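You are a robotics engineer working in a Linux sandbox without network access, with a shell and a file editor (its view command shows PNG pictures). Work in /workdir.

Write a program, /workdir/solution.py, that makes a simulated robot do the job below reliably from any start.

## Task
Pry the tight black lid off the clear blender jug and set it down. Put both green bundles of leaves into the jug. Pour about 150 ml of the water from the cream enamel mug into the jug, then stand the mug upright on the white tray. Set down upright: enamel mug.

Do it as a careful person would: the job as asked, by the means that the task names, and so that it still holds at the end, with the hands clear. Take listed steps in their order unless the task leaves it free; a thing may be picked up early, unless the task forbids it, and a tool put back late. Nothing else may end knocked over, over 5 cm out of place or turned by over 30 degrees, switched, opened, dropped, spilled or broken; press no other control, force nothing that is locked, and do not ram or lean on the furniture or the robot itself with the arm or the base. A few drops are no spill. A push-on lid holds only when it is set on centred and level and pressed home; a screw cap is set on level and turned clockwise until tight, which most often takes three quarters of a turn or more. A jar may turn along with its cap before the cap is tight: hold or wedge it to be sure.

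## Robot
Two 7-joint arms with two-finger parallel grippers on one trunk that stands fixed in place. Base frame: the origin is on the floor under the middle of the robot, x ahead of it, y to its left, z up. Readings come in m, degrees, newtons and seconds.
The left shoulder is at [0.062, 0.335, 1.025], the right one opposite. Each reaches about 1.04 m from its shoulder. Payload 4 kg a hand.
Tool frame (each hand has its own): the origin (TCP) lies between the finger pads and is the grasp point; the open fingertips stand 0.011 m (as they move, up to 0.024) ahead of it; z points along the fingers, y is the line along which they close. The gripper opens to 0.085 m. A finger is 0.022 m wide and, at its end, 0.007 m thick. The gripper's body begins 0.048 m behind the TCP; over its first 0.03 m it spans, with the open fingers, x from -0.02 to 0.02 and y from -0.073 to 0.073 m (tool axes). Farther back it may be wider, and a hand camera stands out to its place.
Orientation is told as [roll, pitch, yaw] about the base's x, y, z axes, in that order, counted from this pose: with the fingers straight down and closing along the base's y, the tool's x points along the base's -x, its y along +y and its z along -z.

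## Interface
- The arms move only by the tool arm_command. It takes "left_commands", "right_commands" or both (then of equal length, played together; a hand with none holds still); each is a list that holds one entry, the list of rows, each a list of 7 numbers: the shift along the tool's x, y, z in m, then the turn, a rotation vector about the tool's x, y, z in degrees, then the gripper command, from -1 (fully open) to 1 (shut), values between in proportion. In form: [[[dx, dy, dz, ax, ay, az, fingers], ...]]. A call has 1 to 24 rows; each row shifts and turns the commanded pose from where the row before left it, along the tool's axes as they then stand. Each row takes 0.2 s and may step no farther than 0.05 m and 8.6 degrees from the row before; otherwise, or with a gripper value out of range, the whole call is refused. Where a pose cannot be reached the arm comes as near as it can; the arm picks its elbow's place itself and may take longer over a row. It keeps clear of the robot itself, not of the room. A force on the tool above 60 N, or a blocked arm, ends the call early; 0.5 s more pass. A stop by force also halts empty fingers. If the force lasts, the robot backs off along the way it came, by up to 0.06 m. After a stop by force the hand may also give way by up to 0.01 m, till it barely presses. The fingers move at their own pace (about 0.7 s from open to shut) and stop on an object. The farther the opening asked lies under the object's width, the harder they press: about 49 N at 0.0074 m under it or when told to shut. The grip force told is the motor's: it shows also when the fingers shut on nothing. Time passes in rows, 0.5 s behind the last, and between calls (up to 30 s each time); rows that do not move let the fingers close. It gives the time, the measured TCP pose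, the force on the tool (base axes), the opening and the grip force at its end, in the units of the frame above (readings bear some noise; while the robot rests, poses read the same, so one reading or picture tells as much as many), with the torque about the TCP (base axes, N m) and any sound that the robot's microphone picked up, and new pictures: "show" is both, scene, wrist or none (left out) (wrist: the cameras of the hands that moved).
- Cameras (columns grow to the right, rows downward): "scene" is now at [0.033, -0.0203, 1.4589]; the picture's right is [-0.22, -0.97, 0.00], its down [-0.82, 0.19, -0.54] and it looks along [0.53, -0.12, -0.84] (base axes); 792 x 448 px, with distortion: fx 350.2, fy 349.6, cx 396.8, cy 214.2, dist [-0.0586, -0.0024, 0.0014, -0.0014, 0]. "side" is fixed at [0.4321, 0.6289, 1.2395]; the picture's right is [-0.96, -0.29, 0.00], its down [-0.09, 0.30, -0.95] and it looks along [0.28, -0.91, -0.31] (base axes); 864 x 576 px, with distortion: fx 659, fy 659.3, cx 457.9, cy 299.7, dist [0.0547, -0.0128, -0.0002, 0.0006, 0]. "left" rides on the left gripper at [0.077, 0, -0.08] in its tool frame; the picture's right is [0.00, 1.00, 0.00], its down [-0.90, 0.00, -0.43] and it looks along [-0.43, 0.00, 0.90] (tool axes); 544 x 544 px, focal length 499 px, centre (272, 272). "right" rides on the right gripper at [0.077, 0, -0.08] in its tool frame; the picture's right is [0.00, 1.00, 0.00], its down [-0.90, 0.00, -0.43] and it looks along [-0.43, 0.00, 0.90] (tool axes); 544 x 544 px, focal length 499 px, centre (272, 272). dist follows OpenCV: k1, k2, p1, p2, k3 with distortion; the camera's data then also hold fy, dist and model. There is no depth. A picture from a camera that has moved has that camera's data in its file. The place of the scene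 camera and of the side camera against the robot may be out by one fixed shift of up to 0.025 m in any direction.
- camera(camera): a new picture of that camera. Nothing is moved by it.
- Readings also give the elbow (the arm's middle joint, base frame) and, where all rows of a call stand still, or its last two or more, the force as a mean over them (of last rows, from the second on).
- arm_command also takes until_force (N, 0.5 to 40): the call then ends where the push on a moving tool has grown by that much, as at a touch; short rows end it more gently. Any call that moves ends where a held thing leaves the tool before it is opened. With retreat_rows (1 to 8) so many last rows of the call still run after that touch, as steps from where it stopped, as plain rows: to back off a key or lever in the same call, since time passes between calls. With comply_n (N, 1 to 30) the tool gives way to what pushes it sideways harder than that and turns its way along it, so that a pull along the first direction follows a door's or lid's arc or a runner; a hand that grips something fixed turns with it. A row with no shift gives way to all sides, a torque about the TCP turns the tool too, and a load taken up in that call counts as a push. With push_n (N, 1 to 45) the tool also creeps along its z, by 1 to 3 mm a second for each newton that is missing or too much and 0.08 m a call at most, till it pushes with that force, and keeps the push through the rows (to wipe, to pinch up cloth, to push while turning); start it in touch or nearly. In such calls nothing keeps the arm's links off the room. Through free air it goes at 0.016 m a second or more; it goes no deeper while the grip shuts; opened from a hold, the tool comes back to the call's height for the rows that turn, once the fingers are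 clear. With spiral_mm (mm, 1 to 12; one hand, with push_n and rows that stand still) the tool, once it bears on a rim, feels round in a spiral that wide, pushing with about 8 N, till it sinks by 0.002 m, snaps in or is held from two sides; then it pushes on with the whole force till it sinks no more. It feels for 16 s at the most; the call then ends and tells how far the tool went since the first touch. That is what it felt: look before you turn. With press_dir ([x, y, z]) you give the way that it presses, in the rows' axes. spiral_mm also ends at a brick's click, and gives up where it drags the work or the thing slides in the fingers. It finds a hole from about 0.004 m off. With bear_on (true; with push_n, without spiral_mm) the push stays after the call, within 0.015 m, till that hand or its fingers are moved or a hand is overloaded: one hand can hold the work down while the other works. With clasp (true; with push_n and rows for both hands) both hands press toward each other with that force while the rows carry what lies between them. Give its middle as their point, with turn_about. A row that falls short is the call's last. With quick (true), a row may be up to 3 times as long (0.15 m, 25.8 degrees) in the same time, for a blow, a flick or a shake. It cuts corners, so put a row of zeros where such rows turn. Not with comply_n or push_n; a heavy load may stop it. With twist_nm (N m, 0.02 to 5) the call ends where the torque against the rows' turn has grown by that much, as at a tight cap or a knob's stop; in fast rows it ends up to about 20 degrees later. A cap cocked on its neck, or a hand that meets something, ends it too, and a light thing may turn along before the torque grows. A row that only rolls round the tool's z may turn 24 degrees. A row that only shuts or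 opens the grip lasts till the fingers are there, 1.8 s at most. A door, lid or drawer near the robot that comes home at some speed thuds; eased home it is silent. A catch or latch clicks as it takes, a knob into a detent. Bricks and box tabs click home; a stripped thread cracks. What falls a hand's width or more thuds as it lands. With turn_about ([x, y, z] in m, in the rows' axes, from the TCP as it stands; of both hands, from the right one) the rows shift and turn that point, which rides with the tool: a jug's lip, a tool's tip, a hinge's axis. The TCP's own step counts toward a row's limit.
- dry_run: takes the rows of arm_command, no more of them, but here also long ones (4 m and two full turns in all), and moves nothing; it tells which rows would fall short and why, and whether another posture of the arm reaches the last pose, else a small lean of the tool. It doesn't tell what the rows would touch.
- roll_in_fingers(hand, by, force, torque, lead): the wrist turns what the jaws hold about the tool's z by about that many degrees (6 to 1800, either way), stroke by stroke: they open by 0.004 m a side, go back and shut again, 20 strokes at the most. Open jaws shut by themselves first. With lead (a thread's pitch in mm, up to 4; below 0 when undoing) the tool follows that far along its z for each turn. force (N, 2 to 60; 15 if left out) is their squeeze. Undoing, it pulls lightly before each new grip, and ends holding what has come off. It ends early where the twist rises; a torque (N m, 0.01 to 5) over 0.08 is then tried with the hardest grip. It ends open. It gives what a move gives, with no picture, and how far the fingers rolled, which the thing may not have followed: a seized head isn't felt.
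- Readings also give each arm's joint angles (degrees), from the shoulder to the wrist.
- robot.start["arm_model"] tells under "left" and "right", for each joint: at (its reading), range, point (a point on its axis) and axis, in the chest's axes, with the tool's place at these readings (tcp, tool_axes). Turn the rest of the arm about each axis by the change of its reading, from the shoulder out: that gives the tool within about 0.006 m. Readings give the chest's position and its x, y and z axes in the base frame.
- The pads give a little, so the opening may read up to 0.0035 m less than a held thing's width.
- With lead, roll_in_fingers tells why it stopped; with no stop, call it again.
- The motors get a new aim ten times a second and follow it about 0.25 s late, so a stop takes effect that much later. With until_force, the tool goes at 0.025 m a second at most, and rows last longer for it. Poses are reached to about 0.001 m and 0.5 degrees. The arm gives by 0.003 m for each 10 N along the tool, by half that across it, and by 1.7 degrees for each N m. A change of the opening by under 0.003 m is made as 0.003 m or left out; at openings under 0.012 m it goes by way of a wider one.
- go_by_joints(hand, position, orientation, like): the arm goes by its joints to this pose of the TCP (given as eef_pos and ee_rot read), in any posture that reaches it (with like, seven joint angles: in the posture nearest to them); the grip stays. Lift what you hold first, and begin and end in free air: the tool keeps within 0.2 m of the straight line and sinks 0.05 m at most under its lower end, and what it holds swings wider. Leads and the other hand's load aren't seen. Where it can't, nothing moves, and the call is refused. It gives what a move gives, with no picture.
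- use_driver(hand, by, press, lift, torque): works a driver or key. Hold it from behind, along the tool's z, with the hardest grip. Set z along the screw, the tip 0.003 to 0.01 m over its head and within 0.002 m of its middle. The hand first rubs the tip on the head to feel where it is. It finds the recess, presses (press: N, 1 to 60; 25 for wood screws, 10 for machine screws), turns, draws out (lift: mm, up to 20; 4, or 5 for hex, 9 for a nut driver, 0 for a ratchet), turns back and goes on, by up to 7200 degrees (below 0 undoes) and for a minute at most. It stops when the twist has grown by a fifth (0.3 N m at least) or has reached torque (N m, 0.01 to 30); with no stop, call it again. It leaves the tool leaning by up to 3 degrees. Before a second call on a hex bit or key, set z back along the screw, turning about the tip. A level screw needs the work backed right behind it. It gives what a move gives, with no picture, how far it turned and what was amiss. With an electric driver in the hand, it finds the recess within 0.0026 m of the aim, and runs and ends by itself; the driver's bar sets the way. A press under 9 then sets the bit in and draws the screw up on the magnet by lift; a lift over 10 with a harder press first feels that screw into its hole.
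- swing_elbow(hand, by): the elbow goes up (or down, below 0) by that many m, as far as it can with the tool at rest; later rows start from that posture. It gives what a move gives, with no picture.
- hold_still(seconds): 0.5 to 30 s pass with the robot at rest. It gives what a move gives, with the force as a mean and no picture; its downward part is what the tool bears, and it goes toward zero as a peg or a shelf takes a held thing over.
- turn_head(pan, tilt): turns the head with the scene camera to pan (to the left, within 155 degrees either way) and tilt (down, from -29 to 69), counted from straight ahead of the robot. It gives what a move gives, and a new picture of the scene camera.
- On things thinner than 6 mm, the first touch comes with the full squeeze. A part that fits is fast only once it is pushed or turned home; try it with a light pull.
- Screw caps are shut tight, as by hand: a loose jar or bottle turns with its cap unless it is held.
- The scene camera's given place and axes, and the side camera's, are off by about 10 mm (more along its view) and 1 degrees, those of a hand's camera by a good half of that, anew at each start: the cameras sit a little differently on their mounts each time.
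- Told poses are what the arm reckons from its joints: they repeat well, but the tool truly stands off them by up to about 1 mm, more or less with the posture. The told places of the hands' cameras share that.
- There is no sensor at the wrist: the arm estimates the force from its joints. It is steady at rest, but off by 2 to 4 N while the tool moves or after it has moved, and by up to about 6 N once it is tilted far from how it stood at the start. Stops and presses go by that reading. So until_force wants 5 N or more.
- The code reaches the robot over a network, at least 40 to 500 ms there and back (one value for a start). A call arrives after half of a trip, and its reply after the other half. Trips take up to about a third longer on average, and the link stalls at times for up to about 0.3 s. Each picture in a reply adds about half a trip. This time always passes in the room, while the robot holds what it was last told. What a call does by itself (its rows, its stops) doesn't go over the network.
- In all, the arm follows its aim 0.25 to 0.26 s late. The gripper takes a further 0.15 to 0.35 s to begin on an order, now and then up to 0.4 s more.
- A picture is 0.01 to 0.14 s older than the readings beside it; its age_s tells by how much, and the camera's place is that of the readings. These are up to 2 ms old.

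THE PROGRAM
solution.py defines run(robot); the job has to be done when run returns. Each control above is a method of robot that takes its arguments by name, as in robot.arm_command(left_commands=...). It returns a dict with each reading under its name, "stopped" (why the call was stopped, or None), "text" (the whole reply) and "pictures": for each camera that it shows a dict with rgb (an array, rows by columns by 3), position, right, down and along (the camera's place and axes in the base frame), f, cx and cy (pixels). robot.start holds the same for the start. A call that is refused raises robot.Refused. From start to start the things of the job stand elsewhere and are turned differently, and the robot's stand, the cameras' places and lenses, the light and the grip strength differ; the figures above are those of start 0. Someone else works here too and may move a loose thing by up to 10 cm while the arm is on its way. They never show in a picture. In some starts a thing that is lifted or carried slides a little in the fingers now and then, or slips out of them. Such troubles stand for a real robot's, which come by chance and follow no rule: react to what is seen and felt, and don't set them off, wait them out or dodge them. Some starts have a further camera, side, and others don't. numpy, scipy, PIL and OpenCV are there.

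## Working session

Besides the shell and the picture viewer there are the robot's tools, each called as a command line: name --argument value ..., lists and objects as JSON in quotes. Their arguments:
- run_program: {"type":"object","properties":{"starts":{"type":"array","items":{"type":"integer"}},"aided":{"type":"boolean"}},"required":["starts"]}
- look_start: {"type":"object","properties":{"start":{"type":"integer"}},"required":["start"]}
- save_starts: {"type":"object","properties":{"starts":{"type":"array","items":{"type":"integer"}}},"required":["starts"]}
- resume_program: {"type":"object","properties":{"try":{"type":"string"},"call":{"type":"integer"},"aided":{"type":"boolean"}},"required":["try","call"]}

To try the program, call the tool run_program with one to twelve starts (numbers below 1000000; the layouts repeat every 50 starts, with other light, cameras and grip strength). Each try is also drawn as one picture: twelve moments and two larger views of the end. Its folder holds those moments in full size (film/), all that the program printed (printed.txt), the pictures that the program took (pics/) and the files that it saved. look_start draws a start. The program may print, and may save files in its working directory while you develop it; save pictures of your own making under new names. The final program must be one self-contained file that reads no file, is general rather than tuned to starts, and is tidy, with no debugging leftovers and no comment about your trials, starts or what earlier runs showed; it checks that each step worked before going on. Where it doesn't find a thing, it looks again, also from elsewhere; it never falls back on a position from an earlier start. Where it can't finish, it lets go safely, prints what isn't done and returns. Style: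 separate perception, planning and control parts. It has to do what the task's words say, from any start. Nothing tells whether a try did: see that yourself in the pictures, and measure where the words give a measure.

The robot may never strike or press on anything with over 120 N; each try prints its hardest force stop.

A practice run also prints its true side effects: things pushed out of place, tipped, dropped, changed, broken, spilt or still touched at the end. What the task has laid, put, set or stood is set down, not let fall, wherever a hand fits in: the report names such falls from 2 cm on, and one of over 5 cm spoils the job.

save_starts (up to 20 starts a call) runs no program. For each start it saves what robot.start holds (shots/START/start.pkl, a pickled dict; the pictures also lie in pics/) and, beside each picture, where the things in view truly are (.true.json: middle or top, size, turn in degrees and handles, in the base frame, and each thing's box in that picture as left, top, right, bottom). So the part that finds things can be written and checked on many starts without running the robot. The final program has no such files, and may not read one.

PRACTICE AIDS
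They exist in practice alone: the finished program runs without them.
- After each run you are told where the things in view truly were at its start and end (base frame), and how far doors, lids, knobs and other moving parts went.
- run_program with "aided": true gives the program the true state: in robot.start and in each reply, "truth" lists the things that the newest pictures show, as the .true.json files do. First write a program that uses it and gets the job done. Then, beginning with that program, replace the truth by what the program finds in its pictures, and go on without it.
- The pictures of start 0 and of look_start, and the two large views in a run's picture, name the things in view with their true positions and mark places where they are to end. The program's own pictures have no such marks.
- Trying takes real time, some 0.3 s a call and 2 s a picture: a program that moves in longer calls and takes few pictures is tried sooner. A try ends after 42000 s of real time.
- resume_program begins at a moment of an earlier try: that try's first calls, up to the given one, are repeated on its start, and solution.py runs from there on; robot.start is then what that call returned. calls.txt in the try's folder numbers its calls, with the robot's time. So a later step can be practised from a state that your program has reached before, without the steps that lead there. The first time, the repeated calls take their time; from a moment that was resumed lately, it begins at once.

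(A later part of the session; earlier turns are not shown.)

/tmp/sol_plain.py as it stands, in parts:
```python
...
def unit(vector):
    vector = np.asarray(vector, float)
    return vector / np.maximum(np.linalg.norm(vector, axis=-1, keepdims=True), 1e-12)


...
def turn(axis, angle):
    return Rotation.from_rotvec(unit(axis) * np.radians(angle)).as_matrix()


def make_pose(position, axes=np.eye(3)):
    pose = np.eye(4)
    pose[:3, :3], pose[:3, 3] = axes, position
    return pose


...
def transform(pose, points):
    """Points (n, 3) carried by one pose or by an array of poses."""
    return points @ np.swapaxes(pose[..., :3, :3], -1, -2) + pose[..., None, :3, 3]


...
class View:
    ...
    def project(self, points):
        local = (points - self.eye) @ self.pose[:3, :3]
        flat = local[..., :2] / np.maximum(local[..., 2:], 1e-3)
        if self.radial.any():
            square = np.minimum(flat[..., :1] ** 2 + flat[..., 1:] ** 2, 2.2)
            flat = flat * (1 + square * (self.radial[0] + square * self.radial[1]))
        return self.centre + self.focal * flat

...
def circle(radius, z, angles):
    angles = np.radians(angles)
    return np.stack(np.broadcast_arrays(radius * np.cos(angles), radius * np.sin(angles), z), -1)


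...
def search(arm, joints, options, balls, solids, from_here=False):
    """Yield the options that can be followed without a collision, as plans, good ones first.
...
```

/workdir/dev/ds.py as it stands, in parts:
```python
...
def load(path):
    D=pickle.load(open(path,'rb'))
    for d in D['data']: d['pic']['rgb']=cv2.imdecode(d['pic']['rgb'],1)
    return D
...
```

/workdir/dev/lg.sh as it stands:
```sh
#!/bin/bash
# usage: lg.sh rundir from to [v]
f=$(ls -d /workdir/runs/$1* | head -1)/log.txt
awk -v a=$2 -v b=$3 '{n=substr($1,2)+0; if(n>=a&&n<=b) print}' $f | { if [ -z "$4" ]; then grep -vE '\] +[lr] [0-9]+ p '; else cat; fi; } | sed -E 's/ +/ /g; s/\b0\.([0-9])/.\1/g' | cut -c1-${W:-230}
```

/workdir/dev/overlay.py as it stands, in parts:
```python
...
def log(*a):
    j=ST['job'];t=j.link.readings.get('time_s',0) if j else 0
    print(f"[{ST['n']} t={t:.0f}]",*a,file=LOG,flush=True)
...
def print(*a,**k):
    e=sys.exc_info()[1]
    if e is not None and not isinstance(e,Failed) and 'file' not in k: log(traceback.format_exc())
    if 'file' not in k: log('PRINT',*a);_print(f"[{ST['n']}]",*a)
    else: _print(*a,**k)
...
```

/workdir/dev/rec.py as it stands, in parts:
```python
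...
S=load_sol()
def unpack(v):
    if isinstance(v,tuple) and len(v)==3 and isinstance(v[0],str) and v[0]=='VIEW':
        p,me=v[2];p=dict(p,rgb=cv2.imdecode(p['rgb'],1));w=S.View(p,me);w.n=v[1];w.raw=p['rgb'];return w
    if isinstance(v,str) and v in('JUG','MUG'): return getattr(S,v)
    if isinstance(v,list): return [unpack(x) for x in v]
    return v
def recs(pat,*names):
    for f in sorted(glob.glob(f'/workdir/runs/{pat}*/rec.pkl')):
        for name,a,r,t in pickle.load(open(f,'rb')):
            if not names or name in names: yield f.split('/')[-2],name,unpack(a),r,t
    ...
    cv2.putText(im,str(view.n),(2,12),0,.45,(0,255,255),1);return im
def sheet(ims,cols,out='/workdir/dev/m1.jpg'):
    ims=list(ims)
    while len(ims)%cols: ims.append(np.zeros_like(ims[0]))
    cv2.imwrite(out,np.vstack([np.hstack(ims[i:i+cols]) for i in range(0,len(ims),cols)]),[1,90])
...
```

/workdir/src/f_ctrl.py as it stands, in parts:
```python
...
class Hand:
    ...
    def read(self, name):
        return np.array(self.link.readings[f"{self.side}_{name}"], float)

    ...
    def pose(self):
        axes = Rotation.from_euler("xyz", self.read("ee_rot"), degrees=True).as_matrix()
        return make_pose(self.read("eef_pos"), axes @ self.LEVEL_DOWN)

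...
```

```bash
cd /workdir; for r in 121 79 102 108; do echo "=== $r"; grep -E "read_held_mug|tip_mug|TRUTH.*enamel|PRINT|== take_mug|the mug\]|reach pour" runs/053_start$r/log.txt | sed -E 's/ +/ /g; s/\b0\.([0-9])/.\1/g' | cut -c1-200 | head -70; done
```

```text
=== 121
[0 t=0] TRUTH blender jug [ .623 -.444 .853 -1. 0. ] bundle [ .812 -.128 .787 83. 17. ] bundle [ .753 -.117 .783 90. 35. ] enamel cup [ .827 .185 .805 -1. 0. ] draining tray [ .676 -.11 0. 83. 0. ] bl
[156 t=330] == take_mug
[160 t=349] travel [left, the mug] -> plan c=3.45 [P(.740,.142,.839 x@29 z@29/15), P(.812,.182,.817 x@29 z@29/15)] q=[ 39. 66. 0. 86. -77. -66. 29.] None cpu .6
[165 t=357] TRUTH enamel cup [ .827 .185 .824 -1. 0. ]
[167 t=360] read_held_mug [view167, P(.815,.186,.780 x@-1 z@-61/-90)] -> [P(.813,.185,.781 x@-1 z@19/-89), 202.8, True]
[167 t=360] reach pour plan c=1.89 [P(.812,.184,.837 x@29 z@29/15), P(.812,.184,1.041 x@29 z@29/15), P(.570,-.301,1.041 x@-14 z@-15/14), P(.561,-.306,1.053 x@13 z@-23/31), P(.560,-.306,1.029 x@19 z@-4
[168 t=368] TRUTH enamel cup [ .762 .051 1.029 -13. 0. ]
[169 t=373] TRUTH enamel cup [ .603 -.272 1.029 -42. 1. ]
[170 t=375] TRUTH enamel cup [ .582 -.312 1.029 -45. 1. ]
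[172 t=377] read_held_mug [view172, P(.573,-.302,.985 x@-45 z@-134/-90)] -> [P(.574,-.302,.986 x@-45 z@-109/-90), 203.4, True]
[173 t=377] == tip_mug
[174 t=384] TRUTH enamel cup [ .564 -.322 1.019 -52. 64. ]
[175 t=386] TRUTH enamel cup [ .571 -.321 1.015 -42. 64. ]
[177 t=393] TRUTH enamel cup [ .588 -.312 1.031 -38. 13. ]
[179 t=395] read_held_mug [view179, P(.573,-.303,.986 x@-45 z@158/-90)] -> [P(.590,-.306,.986 x@-46 z@170/-76), 101.3, True]
[180 t=395] == tip_mug
[181 t=403] TRUTH enamel cup [ .565 -.319 1.018 -51. 69. ]
[182 t=405] TRUTH enamel cup [ .571 -.317 1.022 -57. 82. ]
[184 t=412] TRUTH enamel cup [ .582 -.31 1.029 -37. 0. ]
[186 t=414] read_held_mug [view186, P(.574,-.302,.986 x@-44 z@147/-90)] -> [P(.572,-.302,.986 x@-44 z@33/-89), 23.22, True]
[186 t=414] PRINT Poured about 180 ml.
[187 t=420] TRUTH enamel cup [ .736 -.105 1.031 -37. 0. ]
[190 t=426] TRUTH enamel cup [ .737 -.105 .841 -37. 0. ]
[191 t=428] TRUTH enamel cup [ .737 -.105 .814 -37. 0. ]
[192 t=430] TRUTH enamel cup [ .738 -.105 .809 -37. 0. ]
[223 t=499] PRINT All done.
=== 79
[0 t=0] TRUTH blender jug [ .583 -.457 .853 82. 0. ] bundle [ .646 -.089 .787 -101. 17. ] bundle [ .704 -.103 .783 -93. 35. ] enamel cup [.634 .245 .805 0. 0. ] draining tray [ .781 -.115 0. -101. 0. 
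[140 t=300] == take_mug
[144 t=322] travel [left, the mug] -> plan c=4.78 [P(.543,.211,.839 x@24 z@24/15), P(.618,.244,.817 x@24 z@24/15)] q=[ 49. 61. 0. 128. -70. -78. -9.] None cpu .6
[149 t=331] TRUTH enamel cup [.634 .246 .825 0. 0. ]
[151 t=333] read_held_mug [view151, P(.620,.246,.780 x@1 z@3/-90)] -> [P(.623,.246,.781 x@1 z@87/-89), 196.4, True]
[151 t=333] reach pour plan c=2.72 [P(.617,.244,.837 x@24 z@24/15), P(.617,.244,1.031 x@24 z@24/15), P(.558,-.494,1.031 x@-33 z@-30/15), P(.549,-.500,1.044 x@10 z@-38/24), P(.549,-.500,1.019 x@19 z@-5
[152 t=338] TRUTH enamel cup [ .608 .235 .807 -16. 1. ]
[152 t=338] PRINT pour_water: it slipped out of the fingers
[172 t=387] == take_mug
[176 t=405] travel [left, the mug] -> plan c=5.11 [P(.534,.177,.839 x@45 z@45/15), P(.592,.235,.817 x@45 z@45/15)] q=[ 54. 62. 0. 104. -103. -78. 15.] None cpu .7
[181 t=414] TRUTH enamel cup [ .608 .234 .825 -15. 0. ]
[183 t=417] read_held_mug [view183, P(.594,.237,.780 x@-15 z@13/-90)] -> [P(.596,.238,.781 x@-15 z@56/-89), 191.9, True]
[183 t=417] reach pour plan c=2.81 [P(.592,.235,.837 x@45 z@45/15), P(.592,.235,1.031 x@45 z@45/15), P(.556,-.487,1.031 x@-45 z@-45/14), P(.546,-.491,1.044 x@-4 z@-53/23), P(.545,-.491,1.019 x@4 z@-65
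[184 t=425] TRUTH enamel cup [ .599 .066 1.018 -38. 1. ]
[185 t=430] TRUTH enamel cup [ .572 -.297 1.017 -82. 1. ]
[186 t=434] TRUTH enamel cup [ .554 -.505 1.017 -108. 1. ]
[188 t=436] read_held_mug [view188, P(.558,-.492,.974 x@-105 z@80/-90)] -> [P(.561,-.494,.974 x@-105 z@-39/-89), 190.3, True]
[189 t=436] == tip_mug
[190 t=444] TRUTH enamel cup [ .539 -.507 1.019 -88. 65. ]
[191 t=446] TRUTH enamel cup [ .545 -.505 1.022 -81. 75. ]
[193 t=453] TRUTH enamel cup [ .552 -.504 1.019 -112. 1. ]
[195 t=456] read_held_mug [view195, P(.559,-.493,.975 x@-105 z@-170/-90)] -> [P(.560,-.493,.974 x@-105 z@-44/-89), 42.34, True]
[195 t=456] PRINT Poured about 154 ml.
[196 t=463] TRUTH enamel cup [ .691 -.198 1.019 -112. 1. ]
[197 t=465] TRUTH enamel cup [ .735 -.105 1.019 -112. 0. ]
[200 t=473] TRUTH enamel cup [ .735 -.104 .84 -112. 0. ]
[201 t=475] TRUTH enamel cup [ .734 -.105 .813 -112. 0. ]
[202 t=477] TRUTH enamel cup [ .735 -.105 .809 -112. 0. ]
[211 t=503] PRINT All done.
=== 102
[0 t=0] TRUTH blender jug [ .857 -.468 .853 91. 0. ] bundle [ .732 .008 .787 -163. 17. ] bundle [ .747 -.05 .783 -155. 35. ] enamel cup [.684 .152 .805 0. 0. ] draining tray [ .772 -.123 0. -163. 0. ]
[145 t=320] == take_mug
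[149 t=343] travel [left, the mug] -> plan c=3.11 [P(.594,.112,.839 x@24 z@24/15), P(.670,.144,.817 x@24 z@24/15)] q=[ 52. 61. 0. 108. -79. -72. 11.] None cpu .7
[154 t=352] TRUTH enamel cup [.685 .152 .826 0. 0. ]
[156 t=354] read_held_mug [view156, P(.675,.153,.780 x@1 z@-66/-90)] -> [P(.672,.152,.782 x@1 z@18/-90), 192.8, True]
[156 t=354] reach pour plan c=1.88 [P(.671,.152,.837 x@24 z@24/15), P(.671,.152,1.040 x@24 z@24/15), P(.613,-.294,1.040 x@-15 z@-15/14), P(.604,-.300,1.052 x@13 z@-23/31), P(.603,-.300,1.028 x@18 z@-4
[157 t=362] TRUTH enamel cup [ .665 0. 1.027 -12. 3. ]
[158 t=367] TRUTH enamel cup [ .624 -.303 1.027 -38. 3. ]
[160 t=370] read_held_mug [view160, P(.615,-.295,.986 x@-38 z@117/-90)] -> [P(.616,-.297,.984 x@-38 z@62/-88), 190.7, True]
[161 t=370] == tip_mug
[162 t=377] TRUTH enamel cup [ .604 -.312 1.017 -47. 61. ]
[163 t=379] TRUTH enamel cup [ .607 -.31 1.019 -52. 73. ]
[165 t=386] TRUTH enamel cup [ .623 -.303 1.027 -38. 7. ]
[167 t=389] read_held_mug [view167, P(.615,-.295,.985 x@-38 z@158/-90)] -> [P(.620,-.295,.979 x@-38 z@-26/-85), 68.16, True]
[168 t=389] == tip_mug
[169 t=396] TRUTH enamel cup [ .607 -.306 1.025 -40. 64. ]
[170 t=398] TRUTH enamel cup [ .61 -.304 1.026 -43. 71. ]
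[172 t=405] TRUTH enamel cup [ .615 -.301 1.032 -39. 15. ]
[174 t=408] read_held_mug [view174, P(.615,-.295,.986 x@-38 z@161/-90)] -> [P(.618,-.295,.982 x@-38 z@-100/-87), 75.82, True]
[175 t=408] == tip_mug
[176 t=415] TRUTH enamel cup [ .603 -.305 1.025 -37. 65. ]
[177 t=417] TRUTH enamel cup [ .609 -.303 1.026 -40. 74. ]
[179 t=424] TRUTH enamel cup [ .614 -.299 1.029 -38. 18. ]
[181 t=426] read_held_mug [view181, P(.615,-.296,.985 x@-38 z@120/-90)] -> [P(.617,-.297,.976 x@-38 z@56/-89), 83.79, True]
[181 t=426] PRINT pour_water: too little water ran out
[183 t=435] TRUTH enamel cup [ .669 .047 1.027 -8. 12. ]
[184 t=440] TRUTH enamel cup [ .686 .151 .844 1. 10. ]
[185 t=442] TRUTH enamel cup [.685 .151 .812 1. 8. ]
[187 t=445] TRUTH enamel cup [.688 .151 .805 0. 0. ]
[202 t=485] == take_mug
[206 t=503] travel [left, the mug] -> plan c=3.73 [P(.600,.115,.852 x@24 z@23/30), P(.676,.148,.830 x@24 z@23/30)] q=[ 48. 49. 0. 109. -85. -55. 25.] None cpu .7
[211 t=512] TRUTH enamel cup [.689 .151 .825 1. 0. ]
[213 t=515] read_held_mug [view213, P(.678,.151,.780 x@1 z@23/-90)] -> [P(.678,.151,.781 x@1 z@-165/-89), 59.04, True]
[213 t=515] reach pour plan c=2.29 [P(.675,.150,.850 x@24 z@23/30), P(.675,.150,1.043 x@24 z@23/30), P(.619,-.298,1.043 x@-30 z@-30/30), P(.614,-.302,1.054 x@-4 z@-46/38), P(.617,-.300,1.025 x@5 z@-66
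[214 t=519] TRUTH enamel cup [ .688 .148 .807 -2. 2. ]
[214 t=519] PRINT pour_water: it slipped out of the fingers
[230 t=559] == take_mug
[234 t=580] travel [left, the mug] -> plan c=3.03 [P(.596,.116,.839 x@20 z@20/15), P(.673,.143,.817 x@20 z@20/15)] q=[ 51. 61. 0. 113. -72. -73. 7.] None cpu .8
[239 t=588] TRUTH enamel cup [ .687 .148 .822 -3. 4. ]
[241 t=591] read_held_mug [view241, P(.680,.151,.780 x@-3 z@25/-90)] -> [P(.678,.149,.775 x@-3 z@29/-85), 60.56, True]
[241 t=591] reach pour plan c=1.90 [P(.676,.149,.837 x@20 z@20/15), P(.676,.149,1.036 x@20 z@20/15), P(.613,-.301,1.036 x@-5 z@0/10), P(.607,-.306,1.050 x@31 z@-6/27), P(.609,-.305,1.025 x@36 z@-20/40
[242 t=600] TRUTH enamel cup [ .667 .002 1.023 -10. 6. ]
[243 t=604] TRUTH enamel cup [ .625 -.306 1.023 -23. 10. ]
[245 t=607] read_held_mug [view245, P(.621,-.300,.976 x@-23 z@86/-90)] -> [P(.623,-.300,.975 x@-23 z@-15/-84), 57.14, True]
[246 t=607] == tip_mug
[247 t=615] TRUTH enamel cup [ .615 -.309 1.019 -25. 67. ]
[249 t=622] TRUTH enamel cup [ .618 -.305 1.025 -23. 15. ]
[251 t=625] read_held_mug [view251, P(.620,-.300,.977 x@-22 z@-27/-90)] -> [P(.621,-.300,.977 x@-22 z@167/-89), 58.61, True]
[253 t=631] TRUTH enamel cup [ .649 -.107 1.024 -14. 10. ]
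[255 t=635] TRUTH enamel cup [ .619 -.305 1.024 -23. 15. ]
[256 t=636] == tip_mug
[257 t=642] TRUTH enamel cup [ .616 -.308 1.019 -27. 68. ]
[258 t=644] TRUTH enamel cup [ .616 -.307 1.022 -28. 71. ]
[260 t=652] TRUTH enamel cup [ .62 -.305 1.026 -23. 14. ]
[262 t=654] read_held_mug [view262, P(.622,-.301,.977 x@-22 z@75/-90)] -> [P(.621,-.300,.977 x@-22 z@4/-90), 58.79, True]
[264 t=660] TRUTH enamel cup [ .649 -.107 1.024 -14. 10. ]
[266 t=663] TRUTH enamel cup [ .619 -.305 1.024 -23. 14. ]
[267 t=665] == tip_mug
[268 t=670] TRUTH enamel cup [ .615 -.309 1.019 -27. 68. ]
[269 t=672] TRUTH enamel cup [ .619 -.305 1.02 -28. 74. ]
[271 t=679] TRUTH enamel cup [ .62 -.305 1.026 -23. 14. ]
[273 t=682] read_held_mug [view273, P(.621,-.301,.977 x@-22 z@103/-90)] -> [P(.622,-.301,.977 x@-22 z@160/-89), 56.54, True]
[273 t=682] PRINT pour_water: too little water ran out
[275 t=690] TRUTH enamel cup [ .67 .031 1.024 -8. 7. ]
[276 t=695] TRUTH enamel cup [ .688 .147 .853 -3. 4. ]
[277 t=698] TRUTH enamel cup [ .688 .147 .809 -3. 4. ]
[279 t=701] TRUTH enamel cup [ .69 .148 .805 -4. 0. ]
[294 t=741] == take_mug
[298 t=760] travel [left, the mug] -> plan c=2.99 [P(.600,.118,.839 x@20 z@20/15), P(.677,.146,.817 x@20 z@20/15)] q=[ 50. 61. 0. 112. -72. -73. 7.] None cpu .7
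[303 t=769] TRUTH enamel cup [ .69 .148 .825 -4. 0. ]
=== 108
[0 t=0] TRUTH blender jug [ .708 -.441 .853 -172. 0. ] bundle [ .903 -.087 .787 101. 17. ] bundle [ .845 -.095 .783 109. 35. ] enamel cup [ .726 .162 .805 -59. 0. ] draining tray [ .769 -.113 0. 101. 
[123 t=271] PRINT load_bundle: the bundle is not where it was
[171 t=391] == take_mug
[173 t=403] travel [left, the mug] -> plan c=3.89 [P(.701,.258,.852 x@-80 z@-80/30), P(.715,.177,.830 x@-80 z@-80/30)] q=[-18. 65. 0. 64. -61. 78. 128.] None cpu .0
[178 t=412] TRUTH enamel cup [ .722 .159 .822 -59. 1. ]
[180 t=415] read_held_mug [view180, P(.714,.173,.777 x@-58 z@77/-89)] -> [P(.712,.171,.777 x@-58 z@65/-90), 201.6, True]
[180 t=415] reach pour plan c=2.57 [P(.715,.177,.850 x@-80 z@-80/30), P(.715,.177,1.058 x@-80 z@-80/30), P(.667,-.294,1.058 x@-60 z@-60/31), P(.668,-.291,1.070 x@-86 z@-43/38), P(.665,-.296,1.042 x@-9
[181 t=422] TRUTH enamel cup [ .709 .014 1.029 -53. 0. ]
[182 t=428] TRUTH enamel cup [ .68 -.307 1.019 -38. 2. ]
[184 t=431] read_held_mug [view184, P(.667,-.300,.985 x@-37 z@43/-90)] -> [P(.661,-.289,.972 x@-37 z@-59/-77), 210.5, True]
[185 t=431] == tip_mug
[185 t=431] PRINT pour_water: the mug has slid too far in the fingers
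[187 t=441] TRUTH enamel cup [ .712 .028 1.019 -52. 2. ]
[188 t=446] TRUTH enamel cup [ .725 .159 .844 -58. 2. ]
[189 t=449] TRUTH enamel cup [ .724 .16 .806 -58. 1. ]
[206 t=491] == take_mug
[210 t=510] travel [left, the mug] -> plan c=5.15 [P(.643,.219,.852 x@-34 z@-35/30), P(.711,.173,.830 x@-34 z@-35/30)] q=[ -7. 46. 0. 123. 46. -52. -9.] None cpu .6
[214 t=517] TRUTH enamel cup [ .724 .157 .805 -58. 0. ]
[215 t=519] TRUTH enamel cup [ .723 .156 .824 -58. 0. ]
[217 t=522] read_held_mug [view217, P(.714,.170,.779 x@-57 z@-49/-90)] -> [P(.714,.167,.780 x@-57 z@-38/-89), 200.6, True]
[217 t=522] reach pour plan c=3.54 [P(.712,.172,.850 x@-34 z@-35/30), P(.712,.172,1.046 x@-34 z@-35/30), P(.625,-.334,1.046 x@-30 z@-30/29), P(.621,-.336,1.056 x@-4 z@-46/37), P(.625,-.334,1.026 x@6 z
[218 t=530] TRUTH enamel cup [ .699 .012 1.02 -57. 1. ]
[219 t=536] TRUTH enamel cup [ .64 -.334 1.019 -54. 1. ]
[220 t=536] TRUTH enamel cup [ .637 -.349 1.02 -54. 1. ]
[222 t=539] read_held_mug [view222, P(.627,-.339,.976 x@-53 z@53/-90)] -> [P(.627,-.338,.976 x@-53 z@27/-90), 200.2, True]
[223 t=539] == tip_mug
[224 t=547] TRUTH enamel cup [ .617 -.366 1.005 -50. 63. ]
[225 t=549] TRUTH enamel cup [ .618 -.364 1.008 -50. 72. ]
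[227 t=556] TRUTH enamel cup [ .64 -.35 1.01 -53. 6. ]
[229 t=558] read_held_mug [view229, P(.627,-.338,.976 x@-53 z@-158/-90)] -> [P(.634,-.343,.962 x@-53 z@149/-85), 70.98, True]
[230 t=558] == tip_mug
[230 t=558] PRINT pour_water: the mug has slid too far in the fingers
[232 t=567] TRUTH enamel cup [ .697 -.019 1.01 -55. 6. ]
[233 t=573] TRUTH enamel cup [ .728 .154 .84 -57. 5. ]
[234 t=576] TRUTH enamel cup [ .726 .156 .808 -57. 3. ]
[236 t=579] TRUTH enamel cup [ .727 .156 .805 -57. 0. ]
[253 t=623] == take_mug
[257 t=641] travel [left, the mug] -> plan c=3.58 [P(.633,.149,.839 x@12 z@12/15), P(.714,.166,.817 x@12 z@12/15)] q=[ 41. 60. 0. 119. -52. -74. 0.] None cpu .6
[262 t=650] TRUTH enamel cup [ .727 .154 .825 -57. 0. ]
[264 t=653] read_held_mug [view264, P(.719,.167,.780 x@-56 z@-170/nan)] -> [P(.720,.166,.781 x@-56 z@173/-90), 60.6, True]
[264 t=653] PRINT Poured about 141 ml.
[265 t=660] TRUTH enamel cup [ .771 -.108 .895 -57. 0. ]
[268 t=665] TRUTH enamel cup [ .772 -.109 .842 -57. 0. ]
[269 t=667] TRUTH enamel cup [ .772 -.108 .815 -57. 0. ]
[270 t=670] TRUTH enamel cup [ .772 -.109 .809 -57. 0. ]
[302 t=742] PRINT All done.
```

```bash
cd /workdir; cat > dev/wt9.py <<'EOF'
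import sys;sys.path.insert(0,'/workdir/dev')
from rec import *
want={('102',160),('102',167),('102',174),('102',181),('102',251),('108',184),('108',229),('121',179)}
ims=[]
for r in('102','108','121'):
  for run,name,a,res,t in recs('053_start'+r,'read_held_mug'):
    v=a[0]
    if (r,v.n) not in want: continue
    mug,ml,_=res
    im=v.raw[...,::-1].copy();im=np.clip(im*1.2,0,255).astype(np.uint8)
    def dr(P,col):
        for p in v.project(P): cv2.circle(im,(int(round(p[0])),int(round(p[1]))),1,col,-1)
    dr(S.transform(mug,S.circle(.0385,.0885,np.arange(0,360,6))),(0,0,255))
    lvl=ml/1e6/np.pi/S.MUG_BORE**2+.003
    dr(S.transform(mug,np.array([[0,0,lvl]]))+S.circle(S.MUG_BORE,0,np.arange(0,360,6)),(255,0,0))
    cv2.putText(im,f"{r} {v.n} ml{ml:.0f} true{t['enamel cup'][4]:.0f} read{np.degrees(np.arccos(mug[2,2])):.0f}",(4,16),0,.6,(0,255,255),2)
    ims.append(cv2.resize(im,(450,450),interpolation=cv2.INTER_AREA))
sheet(ims,4)
EOF
python3 dev/wt9.py
```

```text
(no output)
```

View /workdir/dev/m1.jpg

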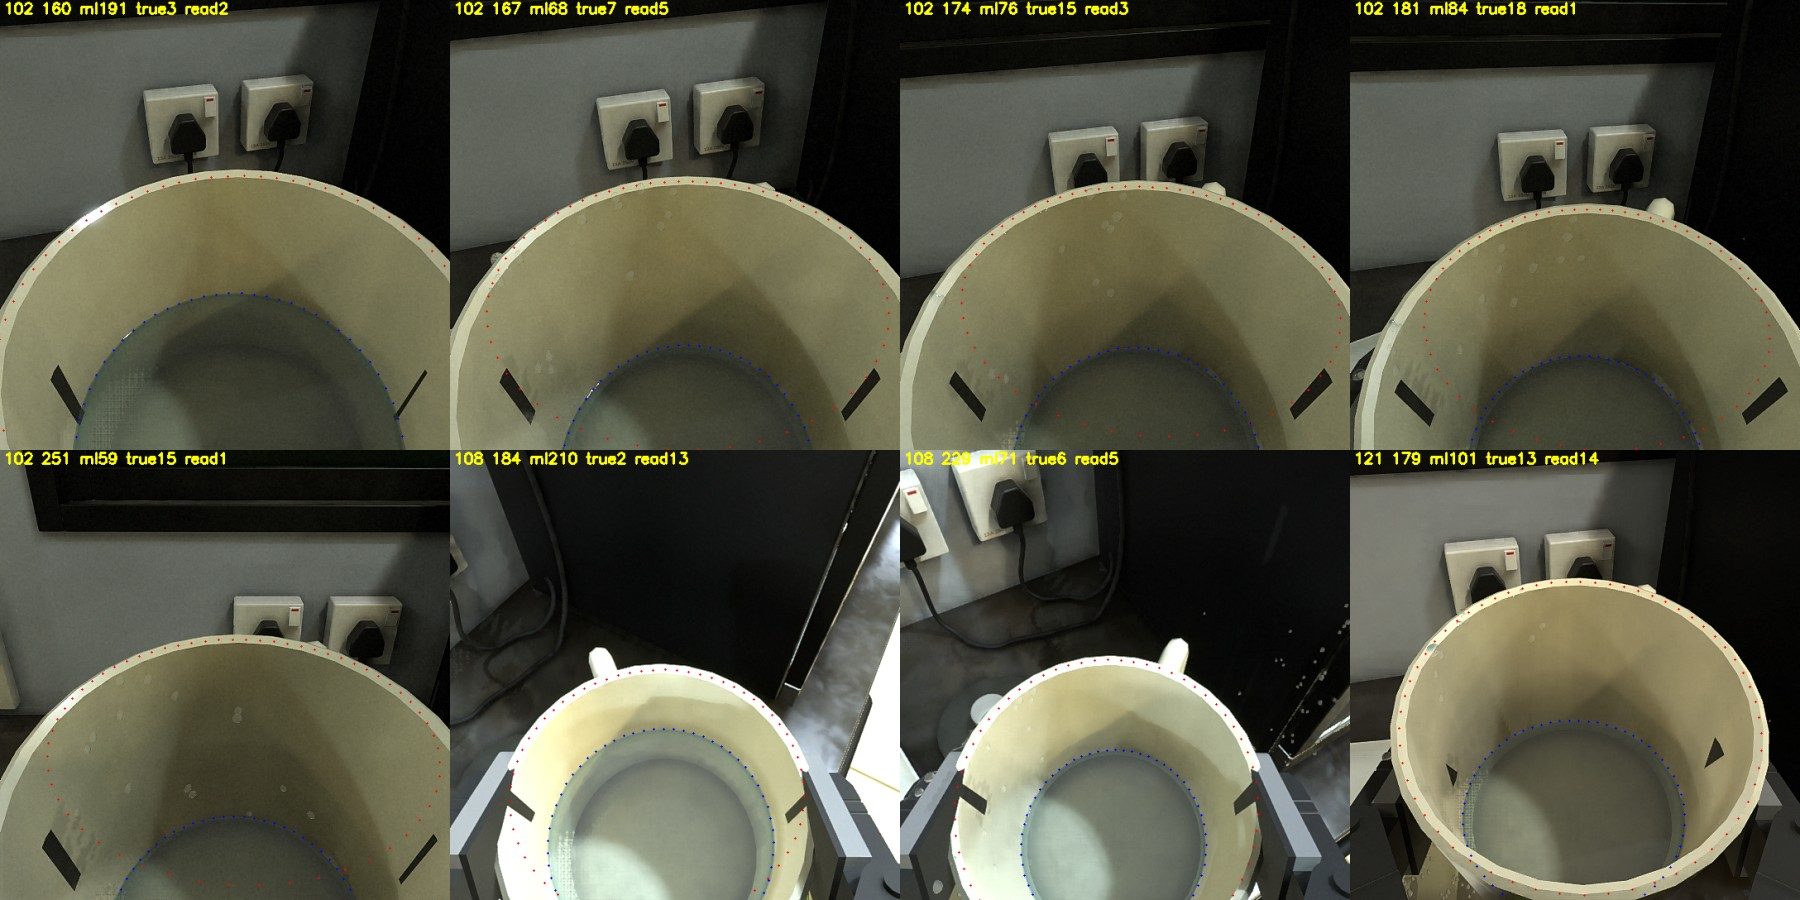

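```bash
cd /workdir; cat dev/wt7.py | head -40; python3 - <<'EOF'
import json,glob
f=glob.glob('/workdir/shots/*/pics/*scene*.true.json')[0]
d=json.load(open(f));d=d if isinstance(d,list) else d.get('things',d)
print([t for t in d if 'enamel' in t['name']])
EOF
W=200 bash dev/lg.sh 053_start121 173 177 v; W=200 bash dev/lg.sh 053_start102 161 165 v; W=200 bash dev/lg.sh 053_start79 148 153 v
```

```text
import sys;sys.path.insert(0,'/workdir/dev')
from rec import *
import time
exec(open('/workdir/dev/joint.py').read(),S.__dict__)
ims=[];last=None
for pat in sys.argv[1].split(','):
  for run,name,a,r,t in recs(pat,'fit_held_mug'):
    v,mug=a;k=[k for k in t if 'enamel' in k];m=t[k[0]] if k else np.zeros(5)
    if run!=last or mug[2,3]<0.8: H=np.linalg.inv(v.pose)@mug
    last=run;exp=v.pose@H;t0=time.time()
    mug,ml,c,cw,fit=S.read_held_mug(v,exp);H=np.linalg.inv(v.pose)@mug
    mid=S.transform(mug,np.array([[.014,0,.045]]))[0]
    print(run[4:],v.n,'%.0fml tilt %.1f/%.0f c%.2f/%.2f'%(ml,np.degrees(np.arccos(mug[2,2])),m[4],c,cw),'d',(1000*(mid-m[:3])).round(0),'%.1fs'%(time.time()-t0))
    rim=S.transform(mug,S.circle(.0385,.0885,np.arange(0,360,10)));lev=S.transform(mug,np.array([[0,0,.003+ml/4254]]))+S.circle(.0368,0,np.arange(0,360,10))
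    ims.append(crop(v,rim,400,8,[(rim,(0,0,255)),(lev,(0,255,0))],min(200/np.percentile(v.raw,95),2.5)))
sheet(ims[:4],2)
[{'name': 'enamel cup', 'centre': [0.618, 0.151, 0.805], 'size': [0.108, 0.08, 0.09], 'yaw': 8.0, 'tilt': 0, 'foot_top_z': [0.76, 0.85], 'box': [195, 238, 246, 290]}]
[173 t=377] find_rim [view173, JUG, [ .5957 -.2846 .76 ]] -> [[ .5956 -.2845 .76 ], .3301]
[173 t=377] == tip_mug
[174 t=384] TRUTH enamel cup [ .564 -.322 1.019 -52. 64. ]
[174 t=384] l 24 p [ .5637 -.3044 1.0289] F [2.1, -.2, -2.9] open .0710 gap .0772 28.5 
[175 t=386] TRUTH enamel cup [ .571 -.321 1.015 -42. 64. ]
[175 t=386] l 5 p [ .5677 -.3022 1.0286] F [.8, 1.1, -2.5] open .0710 gap .0744 17.3 
[177 t=393] TRUTH enamel cup [ .588 -.312 1.031 -38. 13. ]
[177 t=393] l 16 p [ .5687 -.3019 1.0407] F [2.4, .1, -3.5] open .0710 gap .0744 17.2 
[161 t=370] find_rim [view161, JUG, [ .6379 -.2783 .76 ]] -> [[ .6377 -.2784 .76 ], .3125]
[161 t=370] == tip_mug
[162 t=377] TRUTH enamel cup [ .604 -.312 1.017 -47. 61. ]
[162 t=377] l 24 p [ .6053 -.297 1.0287] F [.2, -.2, -1.5] open .0710 gap .0741 21.0 
[163 t=379] TRUTH enamel cup [ .607 -.31 1.019 -52. 73. ]
[163 t=379] l 6 p [ .6103 -.2942 1.0286] F [1.7, -.5, -2.5] open .0710 gap .0741 19.9 
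[165 t=386] TRUTH enamel cup [ .623 -.303 1.027 -38. 7. ]
[165 t=386] l 16 p [ .6095 -.2947 1.0423] F [-.3, -.7, -1.2] open .0710 gap .0741 20.4 
[148 t=329] l 1 p [.6169 .2431 .8167] F [-.5, -3.0, -1.0] open .0710 gap .0741 17.1 
[149 t=331] TRUTH enamel cup [.634 .246 .825 0. 0. ]
[149 t=331] l 5 p [.6169 .2438 .8364] F [.8, -1.7, -6.0] open .0710 gap .0741 17.2 
[151 t=333] read_held_mug [view151, P(.620,.246,.780 x@1 z@3/-90)] -> [P(.623,.246,.781 x@1 z@87/-89), 196.4, True]
[151 t=333] measure_water [] -> 196.4 cpu 1.6
[151 t=333] reach pour plan c=2.72 [P(.617,.244,.837 x@24 z@24/15), P(.617,.244,1.031 x@24 z@24/15), P(.558,-.494,1.031 x@-33 z@-30/15), P(.549,-.500,1.044 x@10 z@-38/24), P(.549,-.500,1.019 x@19 z@-5
[152 t=338] TRUTH enamel cup [ .608 .235 .807 -16. 1. ]
[152 t=338] l 24 p [.6164 .244 .9267] F [.7, -1.1, -2.2] open .0710 gap .0713 .0 stopped in row 7 (left hand): the held thing left the tool; the commanded pose is now the measured one 
[152 t=338] PRINT pour_water: it slipped out of the fingers
[152 t=338] == recover
```

```bash
cd /workdir; ls -t dev/*.py | head -30 | tr '\n' ' '; echo; ls runs | sed -E 's/_start.*//' | uniq -c | tr '\n' ' '; echo; grep -l "0.078\|press" dev/*.py | tr '\n' ' '
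```

```text
dev/wt9.py dev/overlay.py dev/mock.py dev/wt8.py dev/wt7.py dev/joint.py dev/wt6.py dev/wt4.py dev/pries.py dev/seqs2.py dev/x_jaw.py dev/seqs.py dev/wt3.py dev/wt2.py dev/bcov.py dev/x_pour.py dev/stream.py dev/lid3.py dev/lid2.py dev/lidstat.py dev/resume.py dev/x_grip.py dev/grips.py dev/sub.py dev/x6.py dev/x4.py dev/x5.py dev/t3.py dev/x5a.py dev/lean.py 
      1 003       1 004       1 005       1 006       1 007       1 008       1 009       1 010       1 011       2 012       4 013      12 014       1 015       5 016       1 017       2 018       2 019       8 020       1 021       1 022       1 023       1 024      12 025       4 026       2 027       4 028       6 029       1 030       1 031       1 032       1 033       1 034       1 035       1 036       1 037       1 038       1 039       1 040       1 041       1 042       1 043       8 044       1 045      12 046       1 047       1 048       1 049      12 050       1 051       1 052      12 053 
dev/e3.py dev/fitpol.py dev/mock.py dev/overlay.py dev/rec.py 
```

```bash
cd /workdir; cat > dev/mugs.py <<'EOF'
import re,glob,sys
for d in sorted(glob.glob('/workdir/runs/0[345]*')):
    try: L=open(d+'/log.txt').read().split('\n')
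    except: continue
    on=False;out=[];last=None
    for l in L:
        if '== take_mug' in l: on=True;out.append('|');last=None
        if not on: continue
        m=re.search(r'\] +l (\d+) p .*open (\S+) gap (\S+) (\S+) ?(.*)',l)
        if m and float(m[2])<.08 and float(m[2])>.06:
            cur=(float(m[3]),float(m[4]))
            if last is None or abs(cur[0]-last[0])>.0012: out.append('%.1f>%.1f/%.0fN'%(1000*float(m[2]),1000*cur[0],cur[1]));last=cur
            if 'left the tool' in m[5]: out.append('OUT')
        m=re.search(r'enamel cup \[([^\]]*)\]',l)
        if m:
            v=[float(x) for x in m[1].split()]
            if 4<v[4]<25: out.append('t%.0f'%v[4])
        if '== tip_mug' in l: out.append('T')
    if out: print(d.split('/')[-1],' '.join(out)[:190])
EOF
python3 dev/mugs.py
```

```text
044_start1 | 73.5>79.4/26N 73.5>77.4/19N T
044_start15 | 73.5>79.6/27N T 73.5>76.8/18N 73.5>74.8/16N
044_start18 | 73.5>77.7/19N T
044_start2 | 73.5>74.4/1N | 73.5>77.7/20N T 73.5>75.7/18N 73.5>77.2/12N OUT
044_start21 | 73.5>77.4/20N T
044_start3 | 73.5>75.9/18N T
044_start5 | 73.5>74.8/3N | 73.5>76.0/19N T | 73.5>79.6/23N 73.5>77.2/18N T 73.5>75.6/19N
044_start6 | 73.5>77.2/19N 73.5>76.0/19N T
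046_start50 | 72.0>78.0/20N T t11 72.0>76.4/19N T t6 T t5 t13 t13 t13 | 72.0>80.0/28N
046_start54 | | 72.0>78.0/22N T
046_start57 | 72.0>79.5/42N T
046_start58 | 72.0>77.5/33N 72.0>72.4/0N OUT | 72.0>79.6/41N T 72.0>77.1/25N 72.0>75.6/18N 72.0>73.9/18N
046_start59 | 72.0>79.2/39N T
046_start60 | 72.0>78.4/41N T
046_start61 | 72.0>79.2/39N T
046_start62 | 72.0>79.6/31N T
046_start63 | 72.0>79.1/41N T t5 T t6 t6 t6 t6
046_start64 | 72.0>79.6/36N 72.0>69.2/0N OUT | 72.0>78.4/36N 72.0>76.4/22N T
046_start66 | 72.0>76.4/24N T
046_start67 | | 72.0>78.8/39N T
050_start100 | 71.0>74.0/20N T
050_start117 | 71.0>74.0/19N T t5 t5 | 71.0>76.4/23N T 71.0>74.4/18N
050_start70 | 71.0>74.4/20N T T
050_start72 | 71.0>73.9/20N T
050_start73 | 71.0>73.9/20N T T
050_start74 | 71.0>74.0/20N T
050_start75 | 71.0>74.1/20N T
050_start76 | 71.0>74.1/20N T
050_start77 | 71.0>73.9/17N T
050_start78 | 71.0>76.8/25N T
050_start79 | 71.0>74.1/17N t6 t7 t7 T t13 T t11 t6 t5 t5 t5
053_start102 | 71.0>74.1/17N T t7 T t15 T t18 t12 t10 t8 | 71.0>74.1/21N 71.0>70.8/0N OUT | 71.0>74.1/18N t6 t10 T t15 t10 t15 T t14 t10 t14 T t14 t7 | 71.0>74.1/17N 71.0>71.3/0N OUT | 71.0>74.1/16N 71.0
053_start104 | 71.0>74.0/19N t6 t6 T
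053_start106 | 71.0>73.9/19N T
053_start108 | 71.0>73.9/20N T | 71.0>73.9/17N T t6 T t6 t5 | 71.0>73.9/17N
053_start116 | 71.0>77.1/25N 71.0>75.7/24N 71.0>73.9/18N T
053_start118 | 71.0>74.0/20N T
053_start121 | 71.0>77.2/33N T 71.0>74.4/17N t13 T
053_start124 | 71.0>74.0/17N T
053_start127 | 71.0>73.9/20N T
053_start69 | 71.0>76.9/22N 71.0>74.3/18N T
053_start75 | 71.0>74.1/19N T
053_start79 | 71.0>74.1/17N 71.0>71.3/0N OUT | 71.0>76.9/26N 71.0>75.6/24N T 71.0>74.1/17N
```

```bash
cd /workdir; sed -i "s#runs/0\[345\]\*#runs/0'+(sys.argv[1] if len(sys.argv)>1 else '[345]')+'*#; s/float(m\[2\])>.06/float(m[2])>=.0/" dev/mugs.py; python3 dev/mugs.py '[0123]' | cut -c1-170; grep -n "MUG_OPEN\|shut_on(\"mug\|press" dev/src_*/h_job.py dev/*.py 2>/dev/null | cut -c1-200 | head; ls dev | tr '\n' ' ' | cut -c1-1500
```

```text
016_start9 | 67.0>79.2/47N
023_start9 | 67.0>77.5/46N
024_start9 | 67.0>77.5/46N
027_start4 | | 67.0>74.4/36N | 67.0>74.4/36N | 67.0>73.9/32N
028_start0 | 66.0>78.3/49N t8 66.0>74.1/48N t17 T T t22 t9 t9 t8 | 66.0>74.4/47N 66.0>63.6/0N OUT | 66.0>79.5/48N | 66.0>75.9/44N t7 T t5 66.0>74.4/46N
028_start14 | 66.0>74.1/42N | 66.0>76.0/39N t5 t5 T 66.0>74.3/42N T t5 T
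028_start4 | 66.0>78.0/46N t5 T T T
028_start8 | 66.0>76.8/40N 66.0>75.2/36N T T t5 66.0>74.0/39N T t7 | 66.0>74.0/40N | 66.0>76.0/37N
029_start0 | 73.5>74.7/2N | 73.5>80.1/39N T
029_start15 | 73.5>78.9/23N T
029_start18 | 73.5>78.3/22N T
dev/src_ctx10/h_job.py:187:            with suppress(Missing):
dev/src_ctx10/h_job.py:257:        with suppress(Missing):
dev/src_ctx10/h_job.py:311:        hand.shut_on("mug", shifted(world.mug, offset), 0.078, press=0.007)
dev/src_ctx10/h_job.py:384:        with suppress(NoWay):
dev/src_ctx10/h_job.py:433:            with suppress(Slipped):
dev/src_ctx10/h_job.py:452:                with suppress(Failed):
dev/e3.py:12:    x.shift('right',[0,0,-0.002]);x.rep('right','press');st()
dev/fitpol.py:8:np.set_printoptions(precision=1,suppress=True,linewidth=200)
dev/mock.py:77:S.Hand.shut_on=lambda h,load,pose,width,press=0:(grip(h,max(width,.006)),h.take(load,pose))
dev/overlay.py:6:np.set_printoptions(precision=4,suppress=True,linewidth=200)
aid.py bcov.py c.jpg collect.py crop.py ds.py e1.py e2.py e3.py e4.py e5.py e6.py e7.py e8.py e9.py fitpol.py geo.py grips.py joint.py layouts.pkl layouts.py lean.py leaves.py lg.sh lid2.py lid3.py lidstat.py m1.jpg m2.jpg mock.py mont.py mugs.py oven.py overlay.py pm.py pries.py rec.py resume.py rimtest.py seqs.py seqs2.py src_ctx10 stream.py sub.py summ.py t1.py t2.py t3.py top.py views.py water.py wfit.py why.py wt.py wt2.py wt3.py wt4.py wt6.py wt7.py wt8.py wt9.py x1.py x2.py x3.py x4.py x5.py x5a.py x6.py x_grip.py x_jaw.py x_pour.py xlib.py xv.py 
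```

```bash
cd /workdir; cat > dev/mugset.py <<'EOF'
# collect all held-mug views with truth
import sys;sys.path.insert(0,'/workdir/dev')
from rec import *
out=[]
for f in sorted(glob.glob('/workdir/runs/0[45]*/rec.pkl')):
    run=f.split('/')[-2];first=None
    for name,a,r,t in pickle.load(open(f,'rb')):
        if name not in('fit_held_mug','read_held_mug'): continue
        k=[k for k in t if 'enamel' in k]
        if not k: continue
        out.append((run,a[0],a[1],t[k[0]]))
pickle.dump(out,open('/workdir/dev/mugset.pkl','wb'));print(len(out))
EOF
python3 dev/mugset.py; cat > dev/wt10.py <<'EOF'
import sys;sys.path.insert(0,'/workdir/dev')
from rec import *
D=pickle.load(open('/workdir/dev/mugset.pkl','rb'))
ims=[]
for run,v,exp,t in D:
    if not(run=='053_start102' and v[1] in(167,174,251) or run=='053_start108' and v[1]==184): continue
    v=unpack(v);across=v.pose[:3,0]
    im=v.raw[...,::-1].copy()
    for sg,col in((1,(0,0,255)),(-1,(0,255,0))):
        ax=S.turn(across,sg*t[4])@S.turn(S.UP,t[3]);P=S.make_pose(t[:3]-ax@[.014,0,.045],ax)
        for p in v.project(S.transform(P,S.circle(.0385,.0885,np.arange(0,360,4)))): cv2.circle(im,(int(round(p[0])),int(round(p[1]))),1,col,-1)
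        top=S.transform(P,np.array([[0,0,.09]]))[0];e=S.transform(exp,np.array([[0,0,.09]]))[0]
        fw=S.unit(np.cross(S.UP,across));print(run,v.n,sg*t[4],'lip shift fw,across,up',(1000*np.array([fw,across,S.UP])@(top-e)).round(1),'eye',(1000*np.array([fw,across,S.UP])@(v.eye-top)).round())
    ims.append(cv2.resize(im,(450,450),interpolation=cv2.INTER_AREA))
sheet(ims,4)
EOF
python3 dev/wt10.py
```

```text
162
053_start102 167 7.0 lip shift fw,across,up [-8.2  0.6 -4.9] eye [-41.  -2.  56.]
053_start102 167 -7.0 lip shift fw,across,up [ 2.7  0.6 -1.7] eye [-52.  -2.  53.]
053_start102 174 15.0 lip shift fw,across,up [-21.9  -0.   -3.4] eye [-46.  -2.  54.]
053_start102 174 -15.0 lip shift fw,across,up [ 1.3 -0.   3.3] eye [-69.  -2.  48.]
053_start102 251 15.0 lip shift fw,across,up [-26.9  -1.   -1.6] eye [-47.  -3.  50.]
053_start102 251 -15.0 lip shift fw,across,up [-3.6 -1.   5. ] eye [-70.  -3.  43.]
053_start108 184 2.0 lip shift fw,across,up [ -1.4  -2.4 -11.2] eye [-33.   7. 101.]
053_start108 184 -2.0 lip shift fw,across,up [  1.8  -2.4 -10.3] eye [-36.   7. 100.]
```

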